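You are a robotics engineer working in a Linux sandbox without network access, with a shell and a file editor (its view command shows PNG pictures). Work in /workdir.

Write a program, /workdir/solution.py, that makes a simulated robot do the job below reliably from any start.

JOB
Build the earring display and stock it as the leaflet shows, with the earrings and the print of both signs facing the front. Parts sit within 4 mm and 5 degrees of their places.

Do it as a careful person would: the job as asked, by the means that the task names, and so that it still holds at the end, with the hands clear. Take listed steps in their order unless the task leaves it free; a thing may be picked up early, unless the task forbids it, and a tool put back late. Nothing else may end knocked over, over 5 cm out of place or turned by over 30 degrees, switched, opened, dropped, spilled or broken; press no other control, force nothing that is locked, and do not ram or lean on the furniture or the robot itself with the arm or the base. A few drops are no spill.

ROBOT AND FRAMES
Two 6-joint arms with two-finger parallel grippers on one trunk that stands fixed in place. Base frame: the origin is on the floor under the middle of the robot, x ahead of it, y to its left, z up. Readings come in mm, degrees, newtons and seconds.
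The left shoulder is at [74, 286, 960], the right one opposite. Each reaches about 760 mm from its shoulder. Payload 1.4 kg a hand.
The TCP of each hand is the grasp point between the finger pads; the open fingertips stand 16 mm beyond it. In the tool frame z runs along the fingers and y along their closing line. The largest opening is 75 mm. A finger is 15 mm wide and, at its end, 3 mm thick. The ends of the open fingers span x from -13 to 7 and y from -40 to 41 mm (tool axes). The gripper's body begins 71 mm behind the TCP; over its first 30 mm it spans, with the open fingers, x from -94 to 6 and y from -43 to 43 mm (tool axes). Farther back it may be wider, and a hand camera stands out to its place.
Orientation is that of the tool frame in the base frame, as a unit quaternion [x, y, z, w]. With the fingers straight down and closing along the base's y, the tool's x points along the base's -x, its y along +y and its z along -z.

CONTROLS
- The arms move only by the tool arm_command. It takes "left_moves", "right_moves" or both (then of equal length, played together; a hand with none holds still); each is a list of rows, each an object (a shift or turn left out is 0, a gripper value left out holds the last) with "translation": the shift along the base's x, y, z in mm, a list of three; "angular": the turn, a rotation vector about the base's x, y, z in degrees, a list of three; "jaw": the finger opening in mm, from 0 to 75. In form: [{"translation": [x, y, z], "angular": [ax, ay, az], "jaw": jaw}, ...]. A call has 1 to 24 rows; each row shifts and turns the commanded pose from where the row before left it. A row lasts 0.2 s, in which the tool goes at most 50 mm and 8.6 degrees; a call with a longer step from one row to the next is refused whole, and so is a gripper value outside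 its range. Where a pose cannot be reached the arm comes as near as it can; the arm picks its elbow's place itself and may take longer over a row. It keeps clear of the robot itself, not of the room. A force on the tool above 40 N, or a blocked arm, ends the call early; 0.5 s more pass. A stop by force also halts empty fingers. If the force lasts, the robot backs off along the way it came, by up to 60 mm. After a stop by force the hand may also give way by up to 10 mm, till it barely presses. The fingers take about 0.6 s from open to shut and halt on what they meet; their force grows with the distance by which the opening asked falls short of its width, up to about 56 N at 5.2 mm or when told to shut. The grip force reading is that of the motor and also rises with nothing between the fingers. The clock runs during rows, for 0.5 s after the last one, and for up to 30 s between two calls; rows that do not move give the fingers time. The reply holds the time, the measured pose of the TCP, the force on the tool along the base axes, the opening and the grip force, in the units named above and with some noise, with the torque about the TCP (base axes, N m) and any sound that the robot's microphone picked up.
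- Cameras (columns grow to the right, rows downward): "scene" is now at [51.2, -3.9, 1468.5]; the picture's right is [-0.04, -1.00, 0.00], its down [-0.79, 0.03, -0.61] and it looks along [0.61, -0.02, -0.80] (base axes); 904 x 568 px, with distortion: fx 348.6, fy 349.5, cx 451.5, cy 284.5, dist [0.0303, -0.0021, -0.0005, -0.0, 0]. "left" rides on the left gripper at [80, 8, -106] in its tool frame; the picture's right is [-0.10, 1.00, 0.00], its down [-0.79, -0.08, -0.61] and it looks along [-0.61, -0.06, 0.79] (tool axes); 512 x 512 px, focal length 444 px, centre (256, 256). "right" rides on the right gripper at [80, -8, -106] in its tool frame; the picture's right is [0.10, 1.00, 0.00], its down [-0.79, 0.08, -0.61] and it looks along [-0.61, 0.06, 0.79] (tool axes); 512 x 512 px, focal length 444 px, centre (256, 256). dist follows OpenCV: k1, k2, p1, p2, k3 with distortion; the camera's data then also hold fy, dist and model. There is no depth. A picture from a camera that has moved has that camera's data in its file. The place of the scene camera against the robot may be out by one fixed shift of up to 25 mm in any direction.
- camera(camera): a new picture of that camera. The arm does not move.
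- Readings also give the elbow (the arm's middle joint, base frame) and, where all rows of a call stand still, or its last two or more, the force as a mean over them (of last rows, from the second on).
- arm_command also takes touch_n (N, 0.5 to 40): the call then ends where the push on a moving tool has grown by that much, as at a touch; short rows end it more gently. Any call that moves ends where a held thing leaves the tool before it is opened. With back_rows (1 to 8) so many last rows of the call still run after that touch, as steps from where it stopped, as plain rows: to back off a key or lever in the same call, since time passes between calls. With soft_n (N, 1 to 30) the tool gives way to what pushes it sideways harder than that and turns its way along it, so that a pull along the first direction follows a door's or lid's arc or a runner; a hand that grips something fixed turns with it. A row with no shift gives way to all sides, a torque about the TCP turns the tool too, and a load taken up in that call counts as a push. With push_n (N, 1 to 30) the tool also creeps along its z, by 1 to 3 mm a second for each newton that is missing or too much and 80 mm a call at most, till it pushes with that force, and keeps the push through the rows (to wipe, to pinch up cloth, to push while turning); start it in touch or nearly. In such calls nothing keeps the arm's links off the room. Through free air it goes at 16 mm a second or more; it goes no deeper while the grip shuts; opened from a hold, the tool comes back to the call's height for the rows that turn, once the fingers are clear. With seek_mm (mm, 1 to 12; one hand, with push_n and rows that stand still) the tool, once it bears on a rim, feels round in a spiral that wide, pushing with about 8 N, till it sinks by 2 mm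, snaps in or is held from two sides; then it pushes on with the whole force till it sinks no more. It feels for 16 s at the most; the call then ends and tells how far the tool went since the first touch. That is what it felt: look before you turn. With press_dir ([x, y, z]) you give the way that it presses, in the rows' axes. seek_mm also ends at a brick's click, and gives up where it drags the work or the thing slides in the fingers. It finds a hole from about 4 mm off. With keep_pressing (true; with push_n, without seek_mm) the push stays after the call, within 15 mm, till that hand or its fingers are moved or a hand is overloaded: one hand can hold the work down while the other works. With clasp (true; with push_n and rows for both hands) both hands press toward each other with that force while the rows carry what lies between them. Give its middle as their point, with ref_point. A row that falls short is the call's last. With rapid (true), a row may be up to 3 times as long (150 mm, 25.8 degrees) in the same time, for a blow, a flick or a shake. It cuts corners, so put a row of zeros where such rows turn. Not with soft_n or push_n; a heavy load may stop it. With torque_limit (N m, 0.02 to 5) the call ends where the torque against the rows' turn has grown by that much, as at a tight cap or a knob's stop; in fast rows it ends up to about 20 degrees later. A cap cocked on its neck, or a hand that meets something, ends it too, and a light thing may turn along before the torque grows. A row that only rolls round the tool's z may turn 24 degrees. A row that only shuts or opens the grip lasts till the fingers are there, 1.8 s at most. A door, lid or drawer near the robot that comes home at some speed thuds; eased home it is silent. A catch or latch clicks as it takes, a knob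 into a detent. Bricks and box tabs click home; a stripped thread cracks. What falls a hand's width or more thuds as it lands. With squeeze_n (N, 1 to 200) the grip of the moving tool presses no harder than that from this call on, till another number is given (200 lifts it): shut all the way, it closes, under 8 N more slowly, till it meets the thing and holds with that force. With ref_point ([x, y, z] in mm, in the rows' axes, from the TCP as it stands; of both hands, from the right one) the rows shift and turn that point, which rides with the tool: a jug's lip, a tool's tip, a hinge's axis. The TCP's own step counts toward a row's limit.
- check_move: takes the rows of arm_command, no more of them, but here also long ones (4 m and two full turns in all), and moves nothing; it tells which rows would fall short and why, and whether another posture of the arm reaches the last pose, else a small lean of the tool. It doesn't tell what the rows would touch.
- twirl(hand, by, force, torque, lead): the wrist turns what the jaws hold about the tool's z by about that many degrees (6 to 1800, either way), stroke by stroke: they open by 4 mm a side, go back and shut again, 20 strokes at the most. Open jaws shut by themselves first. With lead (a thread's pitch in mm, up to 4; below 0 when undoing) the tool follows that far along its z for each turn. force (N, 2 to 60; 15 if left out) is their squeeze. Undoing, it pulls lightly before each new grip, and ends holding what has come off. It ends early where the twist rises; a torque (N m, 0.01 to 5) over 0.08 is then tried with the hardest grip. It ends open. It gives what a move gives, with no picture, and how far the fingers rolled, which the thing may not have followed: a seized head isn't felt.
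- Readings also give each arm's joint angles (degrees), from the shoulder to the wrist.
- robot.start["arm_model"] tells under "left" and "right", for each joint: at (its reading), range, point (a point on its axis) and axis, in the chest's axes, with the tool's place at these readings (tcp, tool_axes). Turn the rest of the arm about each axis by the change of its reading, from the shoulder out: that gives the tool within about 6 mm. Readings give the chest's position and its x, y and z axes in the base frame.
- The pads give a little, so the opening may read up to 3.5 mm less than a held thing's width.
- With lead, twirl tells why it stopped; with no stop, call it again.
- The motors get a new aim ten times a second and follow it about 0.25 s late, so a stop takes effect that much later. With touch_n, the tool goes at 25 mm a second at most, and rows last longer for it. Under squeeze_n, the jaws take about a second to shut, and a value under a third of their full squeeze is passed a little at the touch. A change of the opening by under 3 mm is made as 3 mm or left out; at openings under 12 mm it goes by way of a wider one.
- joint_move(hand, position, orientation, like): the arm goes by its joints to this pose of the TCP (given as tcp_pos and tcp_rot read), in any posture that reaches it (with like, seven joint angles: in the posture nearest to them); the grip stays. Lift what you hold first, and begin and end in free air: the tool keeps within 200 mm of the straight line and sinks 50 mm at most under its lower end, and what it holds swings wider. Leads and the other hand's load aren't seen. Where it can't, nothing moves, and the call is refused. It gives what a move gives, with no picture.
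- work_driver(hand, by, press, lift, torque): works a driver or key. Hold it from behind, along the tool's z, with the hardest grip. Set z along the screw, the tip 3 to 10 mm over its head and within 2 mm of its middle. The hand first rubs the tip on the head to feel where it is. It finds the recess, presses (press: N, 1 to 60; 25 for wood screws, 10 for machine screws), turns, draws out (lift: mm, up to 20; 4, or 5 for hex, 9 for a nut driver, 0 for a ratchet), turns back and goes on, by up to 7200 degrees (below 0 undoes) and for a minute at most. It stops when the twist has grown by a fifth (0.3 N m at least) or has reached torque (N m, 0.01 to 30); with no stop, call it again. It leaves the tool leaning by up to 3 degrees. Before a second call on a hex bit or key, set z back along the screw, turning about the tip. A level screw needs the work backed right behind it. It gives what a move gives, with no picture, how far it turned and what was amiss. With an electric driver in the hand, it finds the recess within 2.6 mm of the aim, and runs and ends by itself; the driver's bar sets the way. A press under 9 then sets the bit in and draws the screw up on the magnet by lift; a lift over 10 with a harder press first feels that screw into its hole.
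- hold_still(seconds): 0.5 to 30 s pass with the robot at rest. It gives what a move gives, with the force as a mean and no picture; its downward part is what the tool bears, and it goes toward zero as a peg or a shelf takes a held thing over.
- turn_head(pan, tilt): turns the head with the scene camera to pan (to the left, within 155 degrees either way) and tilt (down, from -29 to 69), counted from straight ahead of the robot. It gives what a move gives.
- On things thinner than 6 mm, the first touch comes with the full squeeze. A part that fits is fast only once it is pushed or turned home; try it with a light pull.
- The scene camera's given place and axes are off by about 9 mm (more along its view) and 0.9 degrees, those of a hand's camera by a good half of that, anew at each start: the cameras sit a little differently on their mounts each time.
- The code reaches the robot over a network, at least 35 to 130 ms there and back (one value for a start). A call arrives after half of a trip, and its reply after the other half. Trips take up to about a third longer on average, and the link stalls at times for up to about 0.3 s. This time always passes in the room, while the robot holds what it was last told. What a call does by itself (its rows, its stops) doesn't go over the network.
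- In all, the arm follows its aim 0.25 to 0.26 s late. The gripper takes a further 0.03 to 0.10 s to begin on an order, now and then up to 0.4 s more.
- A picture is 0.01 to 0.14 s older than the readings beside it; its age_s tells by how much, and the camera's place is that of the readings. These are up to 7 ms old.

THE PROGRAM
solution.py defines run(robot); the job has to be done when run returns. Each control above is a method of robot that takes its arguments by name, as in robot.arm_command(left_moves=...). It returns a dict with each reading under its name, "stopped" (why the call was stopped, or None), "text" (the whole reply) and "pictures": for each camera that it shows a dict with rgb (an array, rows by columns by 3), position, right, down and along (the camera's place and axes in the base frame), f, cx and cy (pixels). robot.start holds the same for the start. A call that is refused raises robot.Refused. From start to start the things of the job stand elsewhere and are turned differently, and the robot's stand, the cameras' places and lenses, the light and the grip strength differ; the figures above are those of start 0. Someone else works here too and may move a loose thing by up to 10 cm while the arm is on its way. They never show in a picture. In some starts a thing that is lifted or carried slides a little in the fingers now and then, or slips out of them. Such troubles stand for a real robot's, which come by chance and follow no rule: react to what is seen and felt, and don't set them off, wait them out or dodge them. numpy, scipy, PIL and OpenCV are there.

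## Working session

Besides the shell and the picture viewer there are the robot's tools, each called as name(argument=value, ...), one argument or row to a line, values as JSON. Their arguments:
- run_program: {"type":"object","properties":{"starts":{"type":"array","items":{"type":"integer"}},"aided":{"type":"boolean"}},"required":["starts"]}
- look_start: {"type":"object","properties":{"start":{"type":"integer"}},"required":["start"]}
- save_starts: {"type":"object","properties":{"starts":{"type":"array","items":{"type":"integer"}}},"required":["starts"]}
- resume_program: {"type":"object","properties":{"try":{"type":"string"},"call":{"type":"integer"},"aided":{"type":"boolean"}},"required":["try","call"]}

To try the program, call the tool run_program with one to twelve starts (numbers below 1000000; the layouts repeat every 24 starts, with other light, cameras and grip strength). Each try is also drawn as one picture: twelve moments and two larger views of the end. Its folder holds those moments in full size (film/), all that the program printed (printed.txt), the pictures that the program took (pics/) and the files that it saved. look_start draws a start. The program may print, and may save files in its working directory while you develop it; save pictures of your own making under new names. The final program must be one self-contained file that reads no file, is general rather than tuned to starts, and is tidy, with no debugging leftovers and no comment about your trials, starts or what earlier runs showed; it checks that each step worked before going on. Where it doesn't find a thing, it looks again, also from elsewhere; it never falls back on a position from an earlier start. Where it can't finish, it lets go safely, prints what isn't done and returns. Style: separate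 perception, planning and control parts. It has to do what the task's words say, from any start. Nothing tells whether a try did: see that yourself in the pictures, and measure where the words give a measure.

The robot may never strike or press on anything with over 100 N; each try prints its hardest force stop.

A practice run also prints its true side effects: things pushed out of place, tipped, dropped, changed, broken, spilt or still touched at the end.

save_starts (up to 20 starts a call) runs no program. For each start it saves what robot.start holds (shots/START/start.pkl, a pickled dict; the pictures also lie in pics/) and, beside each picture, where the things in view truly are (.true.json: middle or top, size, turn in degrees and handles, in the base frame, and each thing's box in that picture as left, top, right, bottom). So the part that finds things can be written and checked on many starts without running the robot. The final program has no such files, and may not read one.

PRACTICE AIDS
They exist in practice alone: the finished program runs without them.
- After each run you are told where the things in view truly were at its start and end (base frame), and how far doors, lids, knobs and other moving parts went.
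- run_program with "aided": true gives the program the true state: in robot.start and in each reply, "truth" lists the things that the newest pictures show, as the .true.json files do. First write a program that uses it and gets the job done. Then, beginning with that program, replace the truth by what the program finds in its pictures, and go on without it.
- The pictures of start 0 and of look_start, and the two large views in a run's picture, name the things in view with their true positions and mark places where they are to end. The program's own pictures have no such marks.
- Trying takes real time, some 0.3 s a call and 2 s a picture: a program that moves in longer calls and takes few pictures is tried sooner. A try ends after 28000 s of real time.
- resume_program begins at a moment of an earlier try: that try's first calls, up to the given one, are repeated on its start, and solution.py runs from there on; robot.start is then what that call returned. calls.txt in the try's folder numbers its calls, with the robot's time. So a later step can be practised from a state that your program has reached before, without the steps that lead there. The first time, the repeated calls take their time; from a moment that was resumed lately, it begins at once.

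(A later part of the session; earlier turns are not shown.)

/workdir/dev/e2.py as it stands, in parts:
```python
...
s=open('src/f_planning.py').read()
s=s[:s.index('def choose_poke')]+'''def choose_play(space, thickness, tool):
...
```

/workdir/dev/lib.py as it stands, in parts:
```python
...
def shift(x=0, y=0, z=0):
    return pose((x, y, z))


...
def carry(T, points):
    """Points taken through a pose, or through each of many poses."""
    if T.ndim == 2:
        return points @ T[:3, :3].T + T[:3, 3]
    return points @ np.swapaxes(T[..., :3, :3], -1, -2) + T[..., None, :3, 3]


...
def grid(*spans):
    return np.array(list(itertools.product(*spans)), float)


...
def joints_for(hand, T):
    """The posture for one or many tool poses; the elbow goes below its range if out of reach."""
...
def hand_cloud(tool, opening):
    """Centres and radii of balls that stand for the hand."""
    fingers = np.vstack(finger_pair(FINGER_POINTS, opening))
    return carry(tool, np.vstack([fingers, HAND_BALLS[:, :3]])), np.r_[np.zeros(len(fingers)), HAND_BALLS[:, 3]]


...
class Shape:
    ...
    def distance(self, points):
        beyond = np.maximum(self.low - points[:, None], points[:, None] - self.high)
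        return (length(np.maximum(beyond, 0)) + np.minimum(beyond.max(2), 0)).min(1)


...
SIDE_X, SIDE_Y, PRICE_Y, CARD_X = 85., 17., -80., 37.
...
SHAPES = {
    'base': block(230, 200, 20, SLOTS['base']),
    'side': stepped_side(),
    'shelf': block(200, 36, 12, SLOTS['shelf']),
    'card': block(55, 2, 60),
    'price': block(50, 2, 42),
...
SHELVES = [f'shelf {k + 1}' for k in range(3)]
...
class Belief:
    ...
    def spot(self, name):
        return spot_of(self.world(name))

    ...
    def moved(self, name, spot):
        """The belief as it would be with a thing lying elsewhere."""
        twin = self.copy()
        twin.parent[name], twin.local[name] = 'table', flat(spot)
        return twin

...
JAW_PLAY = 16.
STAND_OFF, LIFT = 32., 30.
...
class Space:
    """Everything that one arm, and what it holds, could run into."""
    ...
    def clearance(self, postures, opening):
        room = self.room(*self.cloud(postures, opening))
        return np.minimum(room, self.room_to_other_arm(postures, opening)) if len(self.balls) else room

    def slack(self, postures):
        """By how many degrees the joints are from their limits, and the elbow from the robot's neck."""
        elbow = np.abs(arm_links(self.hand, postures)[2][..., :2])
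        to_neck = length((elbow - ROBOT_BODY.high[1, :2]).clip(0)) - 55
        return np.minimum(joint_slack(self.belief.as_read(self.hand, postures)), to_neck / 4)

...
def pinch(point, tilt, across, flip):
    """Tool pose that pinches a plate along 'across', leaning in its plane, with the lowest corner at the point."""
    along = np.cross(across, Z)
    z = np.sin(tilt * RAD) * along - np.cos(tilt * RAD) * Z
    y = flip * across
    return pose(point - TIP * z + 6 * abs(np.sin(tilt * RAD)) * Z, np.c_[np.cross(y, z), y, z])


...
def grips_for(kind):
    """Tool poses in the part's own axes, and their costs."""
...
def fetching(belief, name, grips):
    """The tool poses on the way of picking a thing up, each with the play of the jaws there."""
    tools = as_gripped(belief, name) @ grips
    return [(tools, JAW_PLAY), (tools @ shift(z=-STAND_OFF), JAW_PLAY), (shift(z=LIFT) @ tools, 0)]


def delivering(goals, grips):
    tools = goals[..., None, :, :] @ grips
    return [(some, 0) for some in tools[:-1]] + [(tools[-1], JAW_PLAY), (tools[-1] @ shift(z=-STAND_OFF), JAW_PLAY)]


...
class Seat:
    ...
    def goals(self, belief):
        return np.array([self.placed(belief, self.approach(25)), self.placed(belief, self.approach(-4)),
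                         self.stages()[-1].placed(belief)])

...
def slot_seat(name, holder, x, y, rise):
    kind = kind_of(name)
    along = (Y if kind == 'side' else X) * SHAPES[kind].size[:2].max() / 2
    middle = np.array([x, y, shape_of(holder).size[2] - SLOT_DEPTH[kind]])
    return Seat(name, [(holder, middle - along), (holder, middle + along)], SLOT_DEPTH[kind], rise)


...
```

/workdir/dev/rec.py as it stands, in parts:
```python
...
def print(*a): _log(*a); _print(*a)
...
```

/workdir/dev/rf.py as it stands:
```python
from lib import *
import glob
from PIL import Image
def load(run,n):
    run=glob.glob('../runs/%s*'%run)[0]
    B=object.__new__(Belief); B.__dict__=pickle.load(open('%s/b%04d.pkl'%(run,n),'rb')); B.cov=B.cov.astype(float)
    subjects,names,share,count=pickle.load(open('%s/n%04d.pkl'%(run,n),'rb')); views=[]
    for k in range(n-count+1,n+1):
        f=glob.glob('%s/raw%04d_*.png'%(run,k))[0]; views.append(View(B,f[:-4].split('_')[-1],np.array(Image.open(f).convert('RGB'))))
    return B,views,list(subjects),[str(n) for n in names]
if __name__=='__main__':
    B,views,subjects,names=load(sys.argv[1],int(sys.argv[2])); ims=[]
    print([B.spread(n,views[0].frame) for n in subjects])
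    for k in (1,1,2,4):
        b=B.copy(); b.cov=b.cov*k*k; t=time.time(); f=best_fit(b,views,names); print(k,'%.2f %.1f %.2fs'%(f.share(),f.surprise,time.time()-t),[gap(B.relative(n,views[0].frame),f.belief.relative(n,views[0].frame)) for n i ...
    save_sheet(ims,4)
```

run_program(
  starts=[41,24],
  aided=true,
)

```text
start 41: the program ran to its end; ended at 213 s after 142 calls; force stops 0; side effects: none; picture: runs/037_start41/film.png
truly, at the start (base frame, mm): display base middle [644.0, 19.0, 750.0], turned -173.0 degrees; stepped side middle [771.0, 293.0, 851.0], turned -85.0 degrees; stepped side middle [779.0, 213.0, 851.0], turned -85.0 degrees; display shelf middle [429.0, 273.0, 746.0], turned 82.0 degrees; display shelf middle [544.0, 294.0, 746.0], turned -95.0 degrees; display shelf middle [439.0, -33.0, 746.0], turned 111.0 degrees; pink earring card middle [499.0, -290.0, 774.0], turned -88.0 degrees; teal earring card middle [425.0, -206.0, 774.0], turned -88.0 degrees; white earring card middle [502.0, -377.0, 774.0], turned -88.0 degrees; pink earring card middle [432.0, -380.0, 774.0], turned -88.0 degrees; teal earring card middle [495.0, -203.0, 774.0], turned -88.0 degrees; white earring card middle [429.0, -293.0, 774.0], turned -88.0 degrees; header sign middle [640.0, -284.0, 766.0], turned -88.0 degrees; price sign middle [570.0, -287.0, 765.0], turned -88.0 degrees; candle lid middle [500.0, 535.0, 748.0], turned -90.0 degrees; floor fan vanes middle [537.0, -666.0, 990.0], turned to 0.0 degrees (shut 0.0, open 180.0)
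truly, at the end (base frame, mm): display base middle [418.0, -16.0, 750.0], turned -89.0 degrees; stepped side middle [771.0, 293.0, 851.0], turned -85.0 degrees; stepped side middle [779.0, 213.0, 851.0], turned -85.0 degrees; display shelf middle [429.0, 273.0, 746.0], turned 82.0 degrees; display shelf middle [544.0, 294.0, 746.0], turned -95.0 degrees; display shelf middle [474.0, 436.0, 746.0], turned -160.0 degrees; pink earring card middle [499.0, -290.0, 774.0], turned -88.0 degrees; teal earring card middle [425.0, -206.0, 774.0], turned -88.0 degrees; white earring card middle [502.0, -377.0, 774.0], turned -88.0 degrees; pink earring card middle [432.0, -380.0, 774.0], turned -88.0 degrees; teal earring card middle [495.0, -203.0, 774.0], turned -88.0 degrees; white earring card middle [429.0, -293.0, 774.0], turned -88.0 degrees; header sign middle [640.0, -284.0, 766.0], turned -88.0 degrees; price sign middle [570.0, -287.0, 765.0], turned -88.0 degrees; card rest middle [535.0, -289.0, 749.0], turned -88.0 degrees; candle lid middle [500.0, 535.0, 748.0], turned -90.0 degrees
truly, parts that move: floor fan vanes turns from 0 (shut) to 180 (open) degrees: 0 at the start, 0 to 0 on the way, 0 at the end
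Trying again: the left camera does not find the base.
Trying again: no grip on the side 2 is in reach.
Trying again: no grip on the side 2 is in reach.
Trying again: no grip on the side 2 is in reach.
Trying again: no grip on the side 2 is in reach.
Giving up: no grip on the side 2 is in reach.  Not done: side 1, side 2, shelf 1, shelf 2, shelf 3, card 1, card 2, card 3, card 4, card 5, card 6, price, header, card rest, upright cards.

start 24: the program ran to its end; ended at 1009 s after 673 calls; force stops 0; side effects: none; picture: runs/037_start24/film.png
truly, at the start (base frame, mm): display base middle [657.0, -45.0, 750.0], turned -87.0 degrees; stepped side middle [728.0, 256.0, 851.0], turned -72.0 degrees; stepped side middle [754.0, 180.0, 851.0], turned -72.0 degrees; display shelf middle [418.0, 306.0, 746.0], turned 78.0 degrees; display shelf middle [544.0, 216.0, 746.0], turned -108.0 degrees; display shelf middle [437.0, 17.0, 746.0], turned -98.0 degrees; pink earring card middle [491.0, -348.0, 774.0], turned -87.0 degrees; teal earring card middle [418.0, -265.0, 774.0], turned -87.0 degrees; white earring card middle [495.0, -435.0, 774.0], turned -87.0 degrees; pink earring card middle [425.0, -438.0, 774.0], turned -87.0 degrees; teal earring card middle [488.0, -261.0, 774.0], turned -87.0 degrees; white earring card middle [422.0, -352.0, 774.0], turned -87.0 degrees; header sign middle [633.0, -342.0, 766.0], turned -87.0 degrees; price sign middle [563.0, -345.0, 765.0], turned -87.0 degrees; candle lid middle [500.0, 485.0, 748.0], turned -90.0 degrees; candle lid middle [500.0, 570.0, 748.0], turned -90.0 degrees
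truly, at the end (base frame, mm): display base middle [426.0, -5.0, 750.0], turned -92.0 degrees; stepped side middle [446.0, 79.0, 855.0], turned -92.0 degrees; stepped side middle [441.0, -91.0, 855.0], turned -92.0 degrees; display shelf middle [475.0, -7.0, 870.0], turned -92.0 degrees; display shelf middle [392.0, -4.0, 786.0], turned -92.0 degrees; display shelf middle [433.0, -6.0, 828.0], turned -92.0 degrees; pink earring card middle [491.0, -348.0, 774.0], turned -87.0 degrees; teal earring card middle [473.0, 30.0, 897.0], turned -92.0 degrees; white earring card middle [433.0, 31.0, 855.0], turned -93.0 degrees; pink earring card middle [428.0, -42.0, 855.0], turned -92.0 degrees; teal earring card middle [503.0, -317.0, 781.0], turned 11.0 degrees; white earring card middle [470.0, -44.0, 897.0], turned -92.0 degrees; header sign middle [633.0, -342.0, 766.0], turned -87.0 degrees; price sign middle [563.0, -345.0, 765.0], turned -87.0 degrees; card rest middle [528.0, -347.0, 749.0], turned -87.0 degrees; candle lid middle [500.0, 485.0, 748.0], turned -90.0 degrees
truly, parts that move: floor fan vanes turns from 0 (shut) to 180 (open) degrees: 0 at the start, 0 to 0 on the way, 0 at the end
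Trying again: the shelf 2 is not where it was.
Trying again: the card 4 is not seen over its place.
Trying again: the card 4 is not seen over its place.
Trying again: the card 4 is not seen over its place.
Trying again: the card 4 is not seen over its place.
Giving up: the card 4 is not seen over its place.  Not done: card 4, card 5, price, header, card rest, upright cards.
```

```bash
cd /workdir/dev; cut -c1-160 /workdir/runs/037_start41/say.txt | grep -v slide | tail -32; echo; awk '/INSTALL card/{p=1} p' /workdir/runs/037_start24/say.txt | cut -c1-130 | grep -v -E 'catch|high|close|held' | head -70
```

```text
   search card rest 0.64 [ 532. -297.  -89.]
   search side rest 0.71 [782. 245. -86.]
   search base 0.80 [ 645.   11. -174.]
   search shelf 1 0.75 [433. 268.  81.]
   search shelf 2 0.77 [549. 288.  85.]
   search shelf 3 0.76 [440. -39. 111.]
12   look 0.20 s4.3 card rest=0.18/57 side rest=0.17/21 base=0.20/164 shelf 1=0.00/0 shelf 2=0.11/60 shelf 3=0.00/0 BAD
Trying again: the left camera does not find the base.
23 calibrated left [-0.6,-0.7,-1.,-3.9,-2.3,0.5] [5.2,0.7,-0.8,0.1,-0.7,0.2]
33 calibrated right [-1.6,-0.2,-0.5,-0.8,0.4,-2.1] [6.,2.,-8.,-0.1,0.2,0.3]
34 WORKPLACE [656.9,7.2,-174.] [430.,-25.,-90.] 47
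34 PARK shelf 3 [450.6,-42.9,110.7] [500.,430.,200.] left 4.97
45 close 60.00 [1.1,1.2,-0.6,-0.2,0.1,0.1]
49 held 35.10 [1.2,-0.,-0.6,-0.1,0.,0.1]
56 RIM left 9 47 [103.6,-17.8,24.9] [-0.1,0.6,-0.8] 20
68    rim [-8.7,5.6,-10.,-0.7,-0.7,0.3]
79    rim [-1.4,-1.4,0.3,-0.4,-0.1,0.4]
91 RIM left 39 39 [101.8,-17.8,25.7] [0.,0.6,-0.8] 200
99    rim [0.4,-1.2,1.,0.6,0.3,0.2]
Trying again: no grip on the side 2 is in reach.
Trying again: no grip on the side 2 is in reach.
Trying again: no grip on the side 2 is in reach.
Trying again: no grip on the side 2 is in reach.
Giving up: no grip on the side 2 is in reach.  Not done: side 1, side 2, shelf 1, shelf 2, shelf 3, card 1, card 2, card 3, card 4, card 5, card 6, price, heade
end t=213

351 INSTALL card 2 right 3.75 1 [4.1,0.,62.1] [-0.3,-0.,-1.]
388     level [-7.8,-0.6,0.9] [-6.3,-1.1,14.] [0.1,13.8,0.5] lean [-0.1,-0.1]
391     level [-5.3,-0.7,0.4] [-4.5,-1.5,9.9] [-0.1,10.,0.8] lean [2.7,2.8]
394     level [0.3,-0.5,0.3] [1.1,-1.5,9.4] [0.2,9.6,1.] lean [3.,3.2]
397     level [1.1,-0.8,0.7] [1.2,-1.9,1.7] [-0.1,1.1,1.2] lean [2.5,2.8]
402     DONE T[470,-45,897]/-92/6
402 INSTALL card 1 right 4.64 1 [6.1,0.,62.1] [-0.4,-0.,-0.9]
433     level [-5.9,-0.3,0.6] [-4.4,-0.8,13.6] [0.2,13.7,0.5] lean [0.1,0.1]
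436     level [-0.4,-0.5,-0.2] [0.3,-0.6,8.8] [-0.2,9.4,0.1] lean [3.,3.1]
439     level [0.8,-0.4,-0.2] [0.8,-0.7,0.5] [0.2,0.7,0.4] lean [3.,3.1]
444     DONE T[473,29,897]/-92/6
444 INSTALL card 3 right 3.32 1 [0.,0.,61.] [0.,0.,-1.]
478     level [-4.8,-0.6,0.5] [-3.5,-0.5,12.4] [-0.3,12.5,-0.] lean [0.,0.4]
481     level [0.5,0.1,2.6] [1.2,0.4,11.4] [0.2,9.3,-0.4] lean [3.,3.1]
484     level [-0.1,0.,-0.6] [0.,-0.6,2.6] [-0.2,3.3,0.7] lean [3.,3.2]
487     press_home [1.2,-0.3,1.8] [1.2,-1.5,0.1] [0.2,-1.8,1.2] lean [0.1,0.3]
492     DONE T[432,-42,855]/-92/2
492 INSTALL card 6 right 5.28 1 [2.1,0.,61.7] [-0.1,-0.,-1.]
521     level [-3.3,-0.1,-0.8] [-1.9,-0.3,11.7] [-0.1,13.2,0.2] lean [-0.6,0.2]
524     level [4.7,-0.1,3.4] [5.3,0.1,11.3] [0.1,8.3,-0.2] lean [2.9,3.1]
527     level [5.1,-0.1,0.4] [5.2,-0.5,1.2] [0.,0.9,0.4] lean [-0.4,0.3]
532     DONE T[433,31,855]/-93/1
532 INSTALL card 4 right 2.34 1 [0.,0.,61.] [0.,0.,-1.]
564   look 0.00 s2.9 card 4=0.00/54 shelf 3=0.00/166 BAD
564     level [-1.7,-3.4,-2.3] [-0.2,-3.3,10.4] [-0.6,13.3,0.] lean [-0.5,-0.4]
Trying again: the card 4 is not seen over its place.
586   look 0.00 s2.8 card 4=0.00/52 shelf 3=0.00/181 BAD
586     press_home [5.3,-6.3,-10.5] [5.3,-6.4,-11.6] [-1.,-1.1,0.1] lean [0.,-0.2]
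Trying again: the card 4 is not seen over its place.
624   look 0.00 s2.4 card 4=0.00/49 shelf 3=0.00/172 BAD
624     press_home [3.3,-8.2,-8.1] [3.3,-8.2,-8.8] [-1.4,-0.8,-0.] lean [0.2,-0.]
Trying again: the card 4 is not seen over its place.
638   look 0.00 s3.4 card 4=0.00/68 shelf 3=0.00/188 BAD
638     press_home [9.5,-6.3,-11.7] [9.6,-5.8,-13.6] [-1.2,-2.,-0.5] lean [0.3,0.1]
Trying again: the card 4 is not seen over its place.
654   look 0.59 s4.3 card 4=0.17/59 shelf 3=0.76/108 BAD
Giving up: the card 4 is not seen over its place.  Not done: card 4, card 5, price, header, card rest, upright cards.
660   look 0.17 s0.7 card 4=0.17/19 card rest=0.00/0 BAD
672   look 0.32 s2.8 card 4=0.06/14 BAD
end t=1009
```

```bash
cd /workdir/runs/037_start24; python3 - <<'E'
import cv2,numpy as np
ims=[cv2.imread('fit%04d.jpg'%n) for n in (524,527,561,564)]
ims=[cv2.resize(i,None,fx=.62,fy=.62,interpolation=cv2.INTER_AREA) for i in ims if i is not None]
cv2.imwrite('/tmp/s.png',np.vstack([np.hstack(ims[:2]),np.hstack(ims[2:])]))
E
awk '$1>=527 && $1<=590' say.txt | cut -c1-140
```

```text
527     level [5.1,-0.1,0.4] [5.2,-0.5,1.2] [0.,0.9,0.4] lean [-0.4,0.3]
532     DONE T[433,31,855]/-93/1
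532 INSTALL card 4 right 2.34 1 [0.,0.,61.] [0.,0.,-1.]
542 close 34.00 [0.2,-0.2,0.7,-0.2,-0.3,0.2]
546 held 0.90 [10.,0.6,-20.9,-0.3,5.,0.6]
548 held 0.90 [11.6,0.6,-23.8,-0.3,4.,0.6]
552     high [-13.6,2.3,29.] [-12.7,2.3,39.] [-0.1,10.4,0.] lean [-0.8,-0.2]
555     catch17 [-6.2,2.1,14.6] [-5.1,2.2,25.6] [0.1,11.5,-0.2] lean [-0.6,-0.5]
558     catch18 [-4.8,-3.4,0.8] [-3.7,-3.2,11.4] [-0.7,11.1,-0.2] lean [-0.6,-0.7]
561     catch24 [-0.2,-1.4,0.2] [1.1,-1.5,12.3] [-0.4,12.7,0.2] lean [-0.6,-0.6]
564   look 0.00 s2.9 card 4=0.00/54 shelf 3=0.00/166 BAD
564     level [-1.7,-3.4,-2.3] [-0.2,-3.3,10.4] [-0.6,13.3,0.] lean [-0.5,-0.4]
574     high [-0.5,0.6,33.6] [-0.1,1.3,39.7] [0.1,6.4,-0.7] lean [-0.2,-0.3]
577     catch17 [3.1,2.2,18.4] [3.1,2.2,18.7] [-0.,0.3,0.] lean [-0.1,-0.3]
580     catch18 [-4.5,-2.7,2.4] [-3.3,-2.4,13.6] [-0.3,11.8,-0.3] lean [-0.,-0.2]
583     catch24 [10.1,-2.3,-1.7] [10.7,-2.2,6.3] [-0.5,8.4,-0.1] lean [0.,-0.4]
586   look 0.00 s2.8 card 4=0.00/52 shelf 3=0.00/181 BAD
586     press_home [5.3,-6.3,-10.5] [5.3,-6.4,-11.6] [-1.,-1.1,0.1] lean [0.,-0.2]
```

View /tmp/s.png

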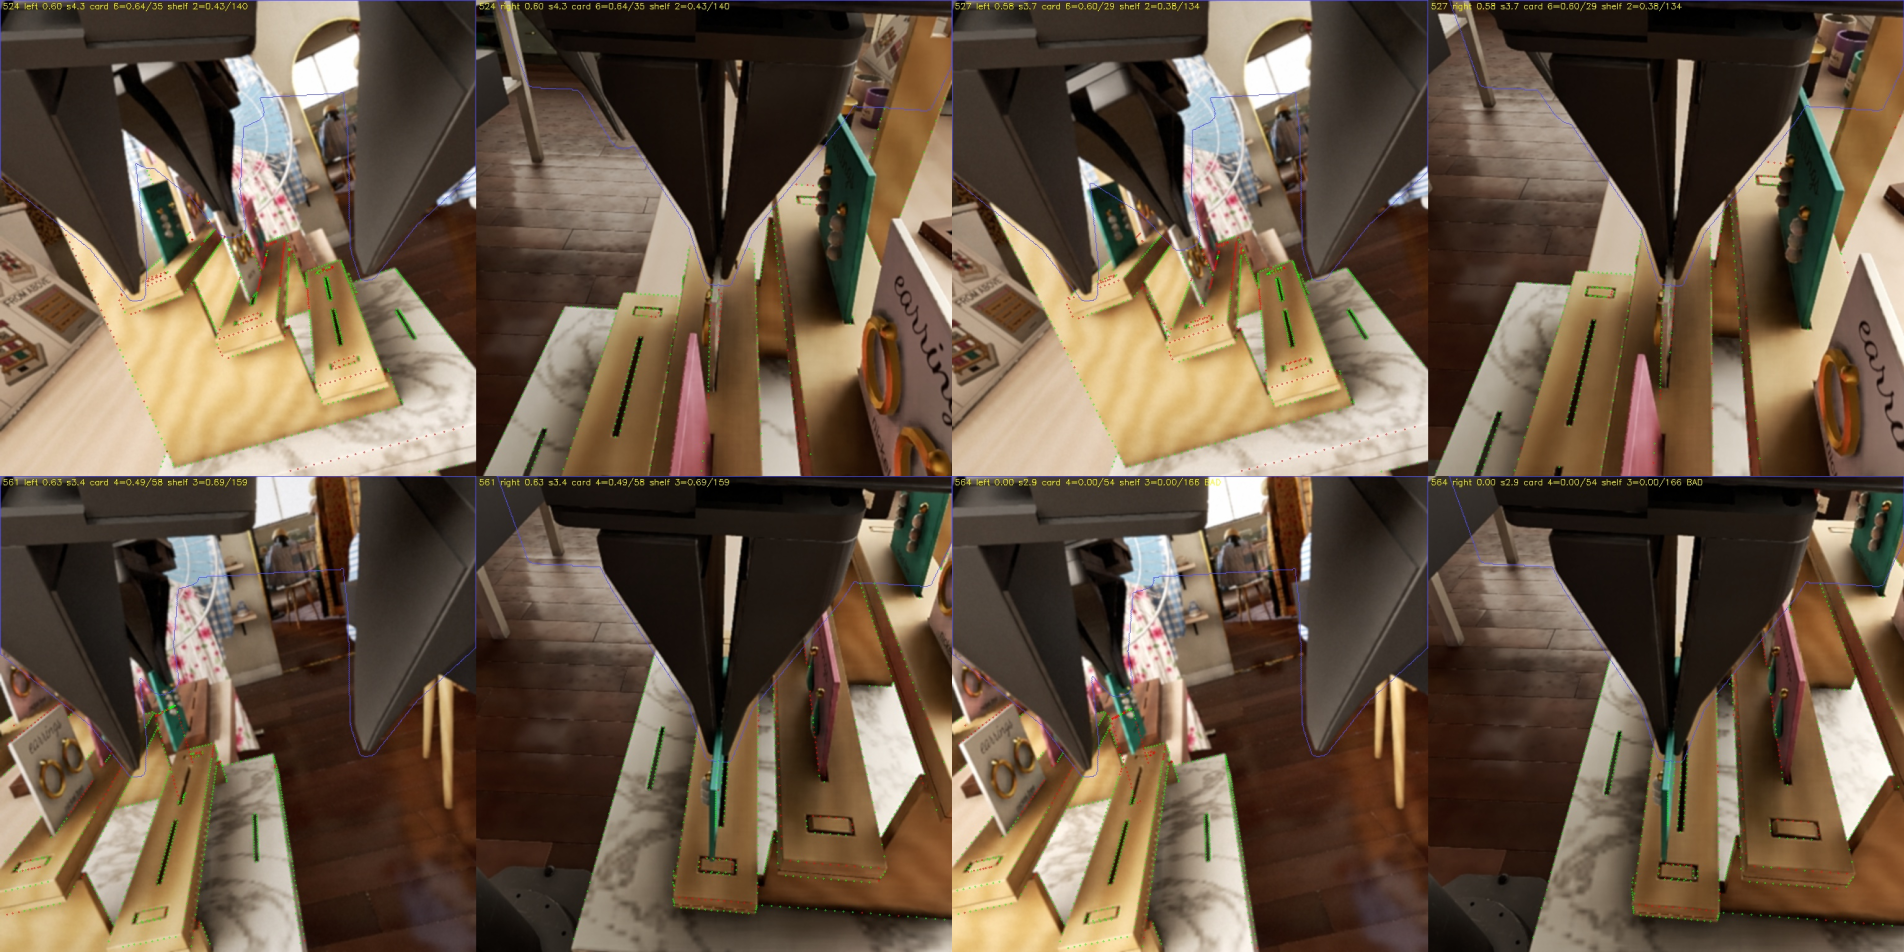

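```bash
cd /workdir/dev; cat src/d_vision.py
```

```text
# ======================================================================================
# Perception: fitting the models' edges to a picture
# ======================================================================================

class View:
    """What a camera takes in from where it is believed to be; the picture may be still to come."""

    def __init__(self, belief, camera, rgb=None, focal=FOCAL, centre=(255.5, 255.5), size=(PIXELS, PIXELS)):
        self.camera, self.frame = camera, f'{camera} camera'
        self.focal, self.centre, self.size = focal, np.array(centre), np.array(size)
        self.image = None if rgb is None else cv2.GaussianBlur(rgb.astype(np.float32), (0, 0), .6)
        self.mask = self.robot_mask(belief)

    def project(self, points):
        return points[..., :2] / np.maximum(points[..., 2:], 4) * self.focal + self.centre

    def robot_mask(self, belief):
        """Where the robot's own arms are in the way."""
        mask = np.zeros(self.size[::-1], np.uint8)
        for hand in HANDS:
            to_camera = belief.relative(hand, self.frame)
            doubt = belief.spread(hand, self.frame)[:3].max()
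            for hull in hand_hulls(belief.opening[hand]):
                points = carry(to_camera, hull)
                if points[:, 2].min() > 0 or hand == self.camera:
                    outline = cv2.convexHull(self.project(points).astype(np.int32))
                    margin = 4 + min(25, 1.5 * doubt * self.focal / max(points[:, 2].mean(), 60))
                    cv2.fillConvexPoly(mask, outline, 1)
                    cv2.polylines(mask, [outline], True, 1, int(2 * margin))
            if hand != self.camera:
                links, radii = arm_balls(hand, belief.true_joints(hand))
                centres = np.vstack([carry(to_camera, HAND_BALLS[:, :3]),
                                     carry(inverse(belief.world(self.frame)), links)])
                for centre, radius in zip(centres, np.r_[HAND_BALLS[:, 3], radii] + min(doubt, 15)):
                    if centre[2] > radius:
                        cv2.circle(mask, self.project(centre).astype(int), int(radius * self.focal / centre[2]), 1, -1)
        return mask > 0

    def shows(self, points):
        pixels = self.project(points)
        inside = (points[:, 2] > 20) & (pixels > 4).all(1) & (pixels < self.size - 5).all(1)
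        inside[inside] = ~self.mask[tuple(pixels[inside, ::-1].astype(int).T)]
        return inside


class Dots:
    """Dots on model edges as some views should show them, and how each moves across its edge with the state."""

    def __init__(self, pieces):
        """A piece: view, owner, pose in the camera, its sensitivity, points, tangents, bright sides, edges."""
        columns = []
        for number, (view, owner, T, sensitivity, points, tangents, bright, edges) in enumerate(pieces):
            seen = carry(T, points)
            pixels = view.project(seen)
            along = view.project(carry(T, points + .1 * tangents)) - pixels
            normal = along[:, ::-1] * (-1, 1) / length(along)[:, None]
            polarity = np.sign(((view.project(carry(T, points + .1 * bright)) - pixels) * normal).sum(1))
            scale = view.focal / seen[:, 2:]
            by_shift = np.c_[normal, -(normal * seen[:, :2]).sum(1) / seen[:, 2]] * scale @ T[:3, :3]
            by_state = np.c_[by_shift, np.cross(points, by_shift) * RAD] @ sensitivity
            columns.append((np.full(len(points), view.camera), np.full(len(points), owner), pixels, normal, polarity,
                            by_state, scale[:, 0], edges + 1000 * number))
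        self.views = list(dict.fromkeys(piece[0] for piece in pieces))
        self.camera, self.owner, self.pixels, self.normal, self.polarity, self.by_state, scale, edges = \
            (np.concatenate(column) for column in zip(*columns))
        _, self.edge, counts = np.unique(edges, return_inverse=True, return_counts=True)
        self.fellows = counts[self.edge]
        self.vote = np.minimum(1, np.sqrt(4 / self.fellows))
        self.weight = 1 / (.35 ** 2 + (.1 * scale) ** 2) / np.maximum(1, self.fellows / 3)

    def peaks(self, reach):
        shown = [(view, self.camera == view.camera) for view in self.views]
        found = [edge_peaks(view.image, self.pixels[own], self.normal[own], self.polarity[own], reach)
                 for view, own in shown if own.any()]
        return [np.concatenate(column) for column in zip(*found)]


def dots_of_things(belief, views, names):
    pieces = []
    for view in views:
        to_things = {name: belief.relative(view.frame, name) for name in belief.things()}
        for name in names:
            shape, T = shape_of(name), inverse(to_things[name])
            to_eye = to_things[name][:3, 3] - shape.points
            to_eye /= length(to_eye)[:, None]
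            facing, other_facing = (to_eye * shape.face).sum(1), (to_eye * shape.other_face).sum(1)
            crease = (facing > 0) & (other_facing > 0)
            on_top = shape.face[:, 2] > .5
            chosen = np.flatnonzero((np.maximum(facing, other_facing) > .03) & (on_top | ~crease)
                                    & (np.abs((to_eye * shape.tangent).sum(1)) < .97)
                                    & view.shows(carry(T, shape.points)))
            for other, to_other in to_things.items():
                lifted = shape.points[chosen] + .2 * (shape.face[chosen] + shape.other_face[chosen])
                hidden = shape_of(other).hides(to_other[:3, 3], carry(to_other @ T, lifted))
                chosen = chosen[~hidden]
            shaded = (facing > 0) & on_top & (crease | shape.rim)
            pieces.append((view, name, T, belief.sensitivity(name, view.frame), shape.points[chosen],
                           shape.tangent[chosen], -(shape.other_face * shaded[:, None])[chosen], shape.edge[chosen]))
    return Dots(pieces)


FINGER_OUTLINE = np.array([[6.8, 25.2, -55.4], [6.6, 7.5, -12.6], [6.5, 2.65, 15], [5.6, .2, 15],
                           [-5.4, -.2, 13.7], [-32.4, .9, -16]])


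def dots_of_fingers(belief, view):
    """The outline of the camera's own dark fingers against the table."""
    hand, pieces = view.camera, []
    edges = np.repeat(np.arange(5), (14, 10, 2, 3, 14))
    along = np.concatenate([np.linspace(0, 1, count + 2)[1:-1] for count in np.bincount(edges)])
    T = belief.relative(hand, view.frame)
    for outline, way in zip(finger_pair(FINGER_OUTLINE, belief.opening[hand]), (1, -1)):
        tangents = np.diff(outline, axis=0)[edges]
        points = outline[edges] + along[:, None] * tangents
        tangents /= length(tangents)[:, None]
        outward = way * np.cross(points - inverse(T)[:3, 3], tangents)
        chosen = (np.abs(view.project(carry(T, points)) - view.centre) < view.size / 2 - 5).all(1)
        pieces.append((view, hand, T, belief.sensitivity(hand, view.frame), points[chosen], tangents[chosen],
                       (outward / length(outward)[:, None])[chosen], edges[chosen]))
    return Dots(pieces)


def sample(image, pixels):
    return cv2.remap(image, pixels.astype(np.float32), None, cv2.INTER_LINEAR, borderMode=cv2.BORDER_REPLICATE)


def edge_peaks(image, pixels, normal, polarity, reach):
    """The strongest picture edges along each dot's normal: offsets in pixels and strengths from 0 to 1."""
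    steps = np.arange(-reach - 1, reach + 1.01, .5)
    line = pixels[:, None] + normal[:, None] * steps[:, None]
    aside = (normal[:, ::-1] * (-1, 1))[:, None]
    profile = np.mean([sample(image, line + k * aside) for k in (-2, -.7, .7, 2)], axis=0)
    rise, colour = profile[:, 2:] - profile[:, :-2], profile[:, 1:-1]
    light, light_rise = colour.mean(2), rise.mean(2)
    hue_rise = rise - colour * (light_rise / (light + 1))[..., None]
    slope = np.sqrt(light_rise ** 2 + 2 * (hue_rise ** 2).sum(2))
    before, here, after = slope[:, :-2], slope[:, 1:-1], slope[:, 2:]
    peak = (here >= after) & (here > before) & (light_rise[:, 1:-1] * polarity[:, None] >= 0)
    clearness = (here / (light[:, 1:-1] + 40)) ** 2
    strength = peak * clearness / (clearness + .045 ** 2)
    offset = steps[2:-2] + peak * .25 * (after - before) / np.maximum(2 * here - after - before, 1e-6)
    # The camera's tone curve draws an edge toward its dark side.
    contrast = np.pad((light[:, 4:] - light[:, :-4]) / (light[:, 4:] + light[:, :-4] + 20), ((0, 0), (1, 1)), 'edge')
    offset += .31 * contrast + .12 * np.tanh(10 * contrast)
    best = np.argsort(-strength, axis=1)[:, :3 + reach // 8]
    return np.take_along_axis(offset, best, 1), np.take_along_axis(strength, best, 1)


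def search_change(moves, spots, offset, strength, beam=120):
    """The change of state that puts most dots on picture edges.

    A beam search: one dot after another is paired with each picture edge near it, or with none.
    Each pairing narrows the guess, and guesses are ranked by how well all dots could still fit.
    """
    some = np.argsort(RANDOM.exponential(size=len(moves)) / spots.vote)[:220]
    moves, offset, strength = moves[some], offset[some].astype(np.float32), strength[some].astype(np.float32)
    sizes, ways = np.linalg.eigh(moves.T @ moves / len(moves))
    ways = ways.T[-np.clip((sizes > .15 ** 2).sum(), 1, 16):]
    moves = (moves @ ways.T).astype(np.float32)
    pairs = (moves[:, :, None] * moves[:, None]).reshape(len(moves), -1)
    mean, cov = np.zeros((1, len(ways)), np.float32), np.eye(len(ways), dtype=np.float32)[None]
    # A dot is a good one to pair if its neighbours on the same edge see picture edges at the same offsets.
    alike = np.exp(-.5 * (offset[:, None, :, None] - offset[None, :, None]) ** 2 / 2) * strength[None, :, None]
    fellows = spots.edge[some][:, None] == spots.edge[some]
    backing = strength * (alike.max(3) * fellows[..., None]).sum(1) / (1 + fellows.sum(1))[:, None]
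    fresh = np.ones(len(moves))
    for _ in range(2 * len(ways) + 4):
        variance = cov.reshape(len(cov), -1) @ pairs.T
        appeal = np.sqrt(variance[:20].mean(0)) * backing.max(1) * fresh
        k = appeal.argmax()
        if variance[:20, k].mean() < .5:
            break
        fresh[fellows[k]] *= .5
        fresh[k] = 0
        spread = variance[:, k] + .5
        gain = cov @ moves[k] / spread[:, None]
        miss = offset[k] - (mean @ moves[k])[:, None]
        guess, peak = np.nonzero((miss ** 2 < 12 * spread[:, None]) & (strength[k] > .15) & (spread[:, None] > 1.2))
        narrowed = cov - gain[:, :, None] * gain[:, None] * spread[:, None, None]
        mean = np.concatenate([mean, mean[guess] + gain[guess] * miss[guess, peak][:, None]])
        cov = np.concatenate([cov, narrowed[guess]])
        variance = (cov.reshape(len(cov), -1) @ pairs.T).clip(0)[..., None] + 1
        fit = strength * np.exp(-.5 * (offset - (mean @ moves.T)[..., None]) ** 2 / variance) / variance ** .25
        merit = fit.max(2).mean(1) - .002 * (mean ** 2).sum(1)
        best = np.argsort(-merit)[:beam]
        mean, cov = mean[best], cov[best]
    return mean[0] @ ways


class Fit:
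    """The belief corrected by pictures, and for each thing how many of its dots lie on picture edges."""

    def __init__(self, belief, dots_in):
        self.belief, self.found, self.expected, self.surprise = belief, {}, {}, 0
        root = belief.cov_root()
        state, trial = np.zeros(root.shape[1]), belief
        for narrowing in (1, .15, 0):
            spots = dots_in(trial)
            if len(spots.owner) < 6:
                return
            moves = spots.by_state @ root
            doubt = narrowing * np.percentile(length(moves), 80)
            offset, strength = spots.peaks(int(np.clip(3 + 3 * doubt, 4, 120)))
            step = narrowing * search_change(narrowing * moves, spots, offset, strength) if doubt > .8 else 0 * state
            for blur in (1.5, 1, .7, .7):
                miss = offset - (moves @ step)[:, None]
                trust = strength * np.exp(-.5 * (miss / blur) ** 2)
                miss, trust = miss[np.arange(len(miss)), trust.argmax(1)], trust.max(1)
                # An edge that shows only here and there is more likely chance.
                wholeness = np.bincount(spots.edge, trust)[spots.edge] / spots.fellows
                weight = spots.weight * trust * np.minimum(1, 2 * wholeness)
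                information = moves.T * weight @ moves + np.eye(len(state))
                step = step + np.linalg.solve(information, moves.T @ (weight * miss) - state - step)
            state = state + step
            trial = belief.changed(root @ state)
        trial.cov = root @ np.linalg.solve(information, root.T)
        self.belief, self.spots, self.trust, self.surprise = trial, spots, trust, length(state)
        for name in set(spots.owner):
            votes = spots.vote * (spots.owner == name)
            self.found[name], self.expected[name] = votes @ trust, votes.sum()

    def share(self, name=None):
        """The part of the expected dots that was found, of one thing or of all."""
        names = [name] if name else self.found
        return sum(self.found.get(n, 0) for n in names) / (2 + sum(self.expected.get(n, 0) for n in names))

    def merit(self):
        shares = [self.share(name) for name in self.found if self.expected[name] > 12]
        return (2 * self.share() + min(shares, default=self.share())) / 3


def loosened(belief, names, freedom):
    """The belief with more doubt about some poses, each in the ways that it can move."""
    trial = belief.copy()
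    for name in names:
        if name in HANDS:
            trial.loosen(name, freedom * TOOL_SPREAD)
        elif belief.parent[name] in HANDS:
            trial.allow_slip(name, 1.5 * freedom)
            trial.allow_slide(name, freedom ** 2)
        elif belief.parent[name] == 'table':
            trial.loosen(name, freedom * lying(1.5, .6))
        else:
            trial.loosen(name, 2 * freedom * np.array(SHIFTINESS[kind_of(name)]))
    return trial


def best_fit(belief, views, names, loose=(), plausible=lambda belief: True):
    """Fits the named things.  If they match poorly, the loose poses get more freedom: all at once, then one by one."""
    def fitted(trial, names):
        fit = Fit(trial, lambda guess: dots_of_things(guess, views, names))
        if not plausible(fit.belief):
            fit.found.clear()
        return fit

    best = fitted(belief, names)
    for freedom in (1, 2.5, 0, 2.5):
        if best.merit() < .64:
            fit = fitted(loosened(belief, loose, freedom), names)
            best = fit if fit.merit() > best.merit() + .03 else best
    for name in loose:
        if best.share() > .35 and best.expected.get(name, 0) > 12 and best.share(name) < .66:
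            alone = fitted(loosened(best.belief, [name], 4), [name])
            if alone.share() > best.share(name) + .06:
                best = max(best, fitted(loosened(alone.belief, loose, .3), names), key=Fit.merit)
    return best


def upright(belief, card, lean=0):
    """A card's pose in its shelf; it may lean to the front by an angle."""
    depth = SLOT_DEPTH['card']
    place = shift(np.sign(belief.local[card][0, 3]) * CARD_X, 0, SHAPES['shelf'].size[2] - depth)
    return place @ turn_about(depth / 2 * Z, X, lean)


def lean_sensitivity(belief, cards):
    return np.array([belief.sensitivity(card, belief.parent[card])[3] for card in cards])


def card_lean(belief, views, card):
    """How far a card leans to the front in its slot, which the belief takes in.  None if the pictures do not tell."""
    results, spread = [], [.7, .3, .3, .7, .2, .5]
    for lean in np.linspace(-CARD_LEAN, CARD_LEAN, 7):
        trial = belief.copy()
        trial.put(card, belief.parent[card], upright(belief, card, lean), spread)
        fit = Fit(trial, lambda guess: dots_of_things(guess, views, [card]))
        results.append((fit.share() - .01 * fit.surprise ** 2, gap(upright(belief, card), fit.belief.local[card])[3]))
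    share, lean = max(results)
    if share < max([.35] + [rival for rival, other in results if abs(other - lean) > 3.2]) + .1:
        return None
    belief.put(card, belief.parent[card], upright(belief, card, lean), spread)
    return lean
```

```bash
cd /workdir/runs/037_start24; python3 - <<'E'
import cv2,numpy as np
ims=[cv2.imread('fit%04d.jpg'%n) for n in (542,546,552)]
a=np.hstack(ims[:2]); b=ims[2]
cv2.imwrite('/tmp/s.png',np.vstack([a,b]))
E
grep -h held ../0[23]*/say.txt | awk '{print $3, $4}' | python3 -c "
import sys,re,numpy as np
R=[]
for l in sys.stdin:
    o,v=l.split(); v=[float(x) for x in v.strip('[]').split(',')]; R.append([float(o)]+v)
R=np.array(R); c=R[R[:,0]<1.5]; print(len(c)); print(c[np.abs(c[:,1:4]).max(1)>3.5])"
```

```text
Traceback (most recent call last):
  File "<string>", line 5, in <module>
    o,v=l.split(); v=[float(x) for x in v.strip('[]').split(',')]; R.append([float(o)]+v)
                      ~~~~~^^^
ValueError: could not convert string to float: 'row'
```

View /tmp/s.png

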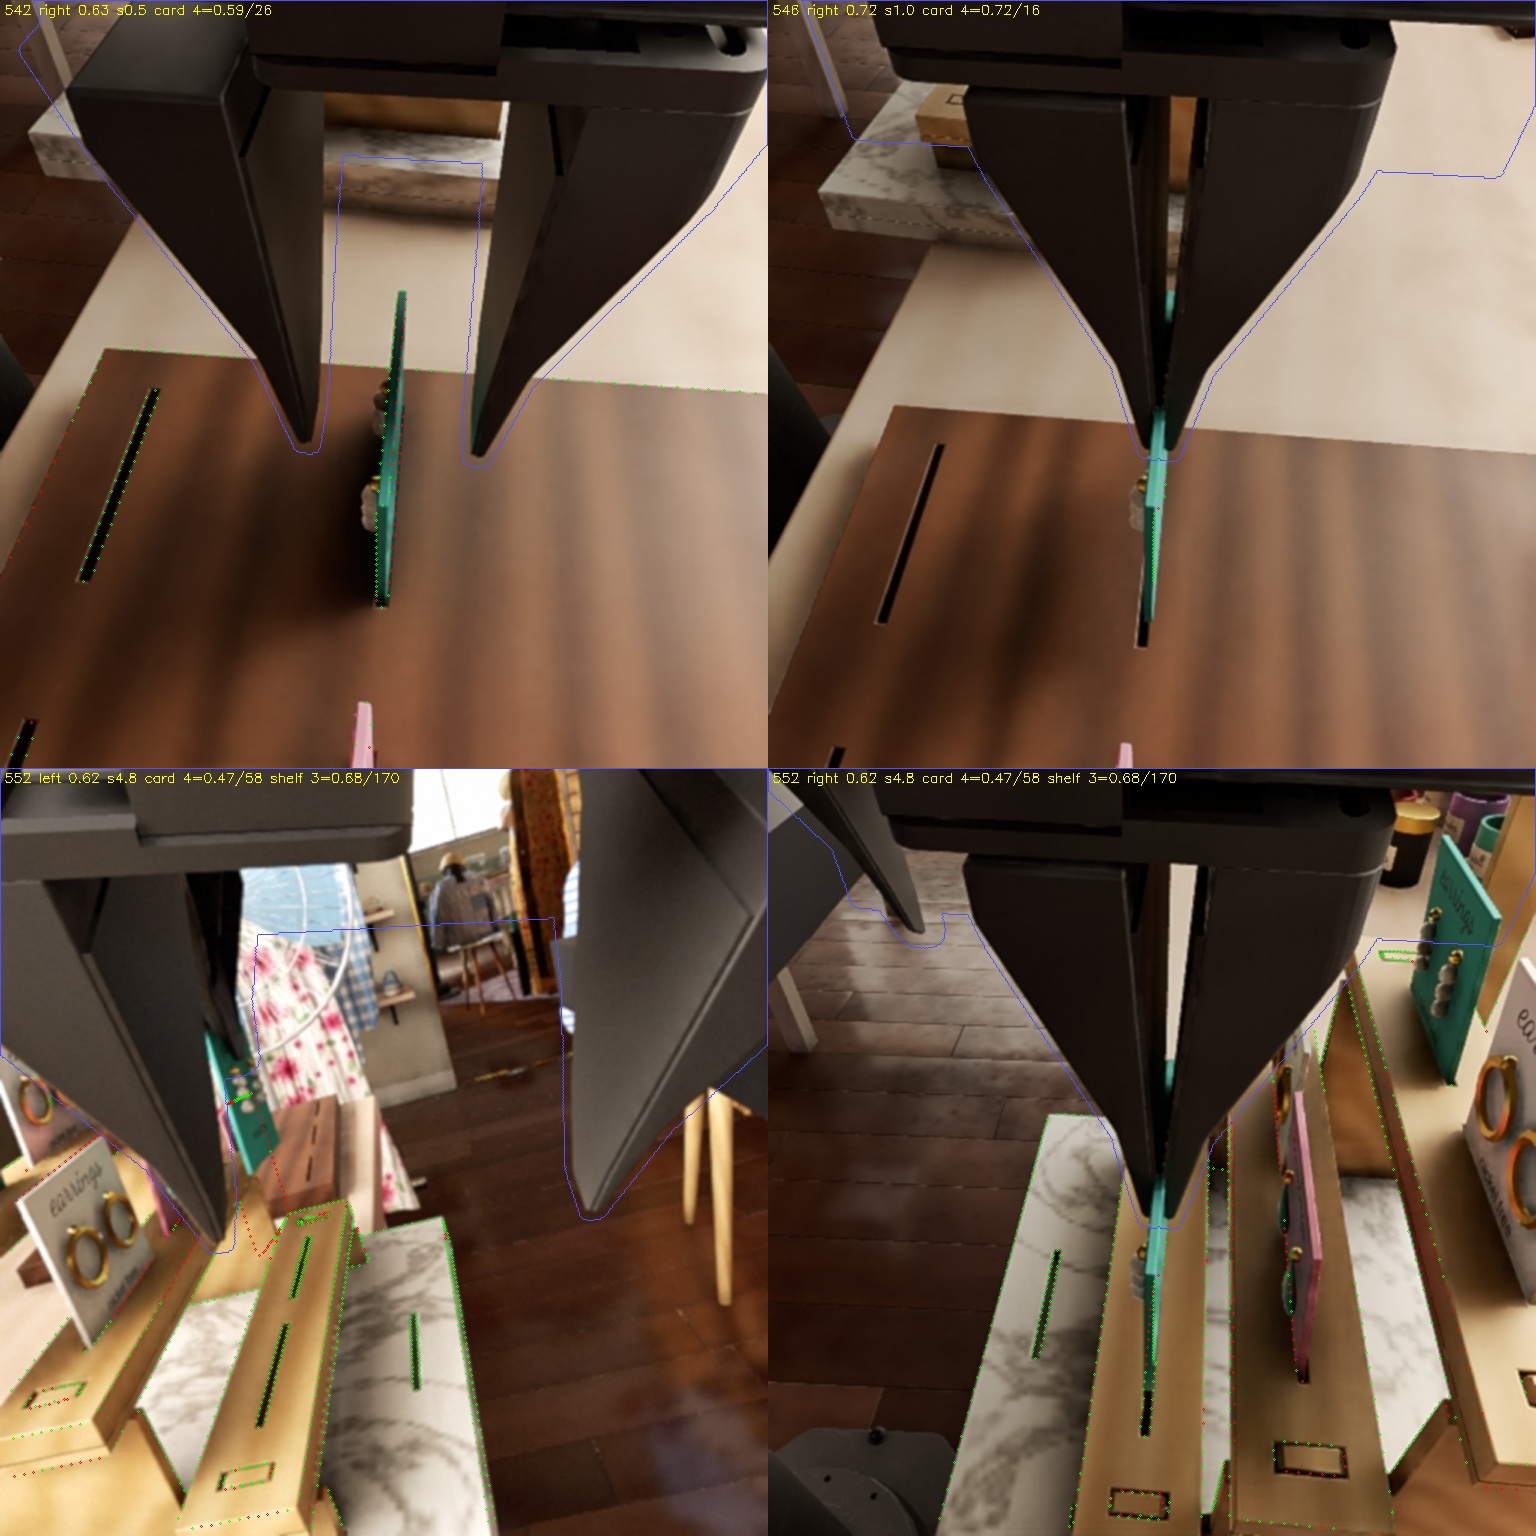

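```bash
cd /workdir/dev; ls ../runs/037_start41/b0* | tail -1; cat > r4.py <<'E'
from rf import *
import glob
n=int(sorted(glob.glob('../runs/037_start41/b0*'))[-1][-8:-4])
B=load('037_start41',n)[0]
print(B.spot('base'),B.spot('side rest'),B.offset,[B.spot(s) for s in SHELVES])
poses,costs=grips_for('side')
for name,way in(('side 2',1),('side 1',-1)):
  seat=slot_seat(name,'base',way*SIDE_X,SIDE_Y,18)
  for seat.end in(-1,1):
    st=fetching(B,name,poses)+delivering(seat.goals(B),poses)
    sp=Space(B,'left',None,ignore=[name],alone=True)
    S=np.array([sp.slack(joints_for('left',t)) for t,_ in st]).T; C=np.array([sp.clearance(joints_for('left',t),6+p) for t,p in st]).T
    if seat.end==1:
      for k in range(len(poses)):
        if S[k,:3].min()>-8: print(name,poses[k][:3,3].round(),round(np.degrees(np.arcsin(poses[k][1,2]))),S[k].round().astype(int),C[k].round().astype(int))
E
python3 r4.py
```

```text
../runs/037_start41/b0130.pkl
[429.29 -25.64 -89.39] [796.74 239.24 -85.51] {'left': array([-0.03, -0.93, -0.16, -4.87, -3.31,  1.39]), 'right': array([-1.73,  0.01, -0.59, -0.9 ,  0.1 , -1.8 ])} [array([447.63, 263.57,  80.58]), array([563.98, 283.66,  84.57]), array([ 499.63,  428.4 , -160.78])]
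side 2 [  0. -19.  59.] 70 [ 6 21  6 10 10  9  6] [-5  6 25 45 36 -1 10]
side 2 [  0. -26.  47.] 70 [ 9 24 10 10  9  8  5] [-17  -6  13  41  25 -13  -2]
side 1 [  0. -18.  61.] 60 [ 2 16  1 29 27 25 25] [22 31 45 45 45 26 42]
side 1 [  0. -25.  49.] 60 [ 5 19  5 29 27 24 24] [10 17 40 45 42 14 30]
side 1 [ 0. 11. 66.] 70 [-5 15 -2 28 27 25 23] [ 2 13 32 45 21 -9 17]
side 1 [ 0. -4. 63.] 70 [ 7 22  7 28 26 23 22] [-1 10 29 45 27  3 14]
side 1 [  0. -19.  59.] 70 [14 30 15 27 25 22 20] [-5  6 25 45 36 -1 10]
side 1 [  0. -26.  47.] 70 [17 33 18 26 24 21 19] [-17  -6  13  45  25 -13  -2]
```

```bash
cd /workdir/dev; cat > r5.py <<'E'
from rf import *
B0=load('037_start41',130)[0]
cases=grid(range(30,76,5),(-55,-45,-35,-25,-18,-12,-5),(18,24,30,36,42,48,55))
poses=np.array([pinch(np.array([0,y,z]),-t,X,-1) for t,y,z in cases]); shape=SHAPES['side']
points,radii=hand_cloud(np.array([poses,poses@shift(z=-STAND_OFF)]),6+JAW_PLAY)
room=(shape.distance(points.reshape(-1,3)).reshape(points.shape[:-1])-radii).min((0,2))
# pad overlap
def area(p):
    P=np.array([(x,0,z) for z in np.arange(-12,15.1,1) for x in np.arange(-31,6.6,1) if x>=-5.5-(15-z)*25.5/28]); return (shape.distance(carry(p,P))<0).sum()
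A=np.array([area(p) for p in poses])
ok=(room>3.5)&(A>100); cases,poses,A=cases[ok],poses[ok],A[ok]
print([ (area(p)) for p in grips_for('side')[0]])
for dx in (0,15,30):
  B=B0.moved('side rest',B0.spot('side rest')+(dx,0,0)); name='side 2'
  seat=slot_seat(name,'base',SIDE_X,SIDE_Y,18); seat.end=-1
  st=fetching(B,name,poses)+delivering(seat.goals(B),poses); sp=Space(B,'left',None,ignore=[name],alone=True)
  S=np.array([sp.slack(joints_for('left',t)) for t,_ in st]).T; C=np.array([sp.clearance(joints_for('left',t),6+p) for t,p in st]).T
  print('dx',dx)
  for k in np.flatnonzero((S.min(1)>1.5)&(C.min(1)>3.5)): print(cases[k],A[k],S[k].round().astype(int),C[k].round().astype(int))
E
python3 r5.py
```

```text
[np.int64(681), np.int64(522), np.int64(573), np.int64(668), np.int64(677), np.int64(613), np.int64(466), np.int64(616), np.int64(653), np.int64(670), np.int64(593), np.int64(456), np.int64(627), np.int64(613), np.int64(648), np.int64(557), np.int64(509), np.int64(592), np.int64(546), np.int64(617), np.int64(491), np.int64(575), np.int64(550), np.int64(487)]
dx 0
[ 50. -55.  18.] 266 [ 2 14  2  7  7  8  6] [ 8 27 38 31 13  6 22]
[ 55. -45.  24.] 253 [ 6 18  5  7  6  8  5] [ 9 18 34 30  7 12 25]
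[ 55. -45.  30.] 162 [ 6 18  5  7  6  8  6] [14 24 40 31 13 18 26]
[ 60. -25.  36.] 130 [ 3 17  3  8  7  9  6] [10 17 40 34  8 14 28]
[ 60. -25.  42.] 130 [ 3 17  3  8  7  9  6] [16 23 45 34 14 20 28]
[ 60. -25.  48.] 122 [ 3 17  3  8  7  9  6] [22 28 45 34 20 26 29]
[ 65. -25.  48.] 104 [10 25 10  7  6  8  5] [ 8 14 38 30  7 12 23]
[ 65. -18.  48.] 272 [ 7 21  7  7  7  8  6] [ 8 17 38 32  7 12 26]
[ 65. -18.  55.] 212 [ 7 21  7  7  7  8  6] [15 23 45 33 14 19 27]
[ 65. -12.  48.] 398 [ 4 18  4  8  7  9  6] [ 8 21 38 35  8 12 26]
[ 65. -12.  55.] 311 [ 4 18  4  8  7  9  6] [15 26 45 35 15 19 29]
dx 15
[ 55. -55.  24.] 155 [ 3 16  3  6  5  7  5] [11 18 37 27  6 12 19]
[ 65. -25.  48.] 104 [ 3 17  3  7  6  8  5] [ 8 22 38 30  7 12 23]
dx 30
```

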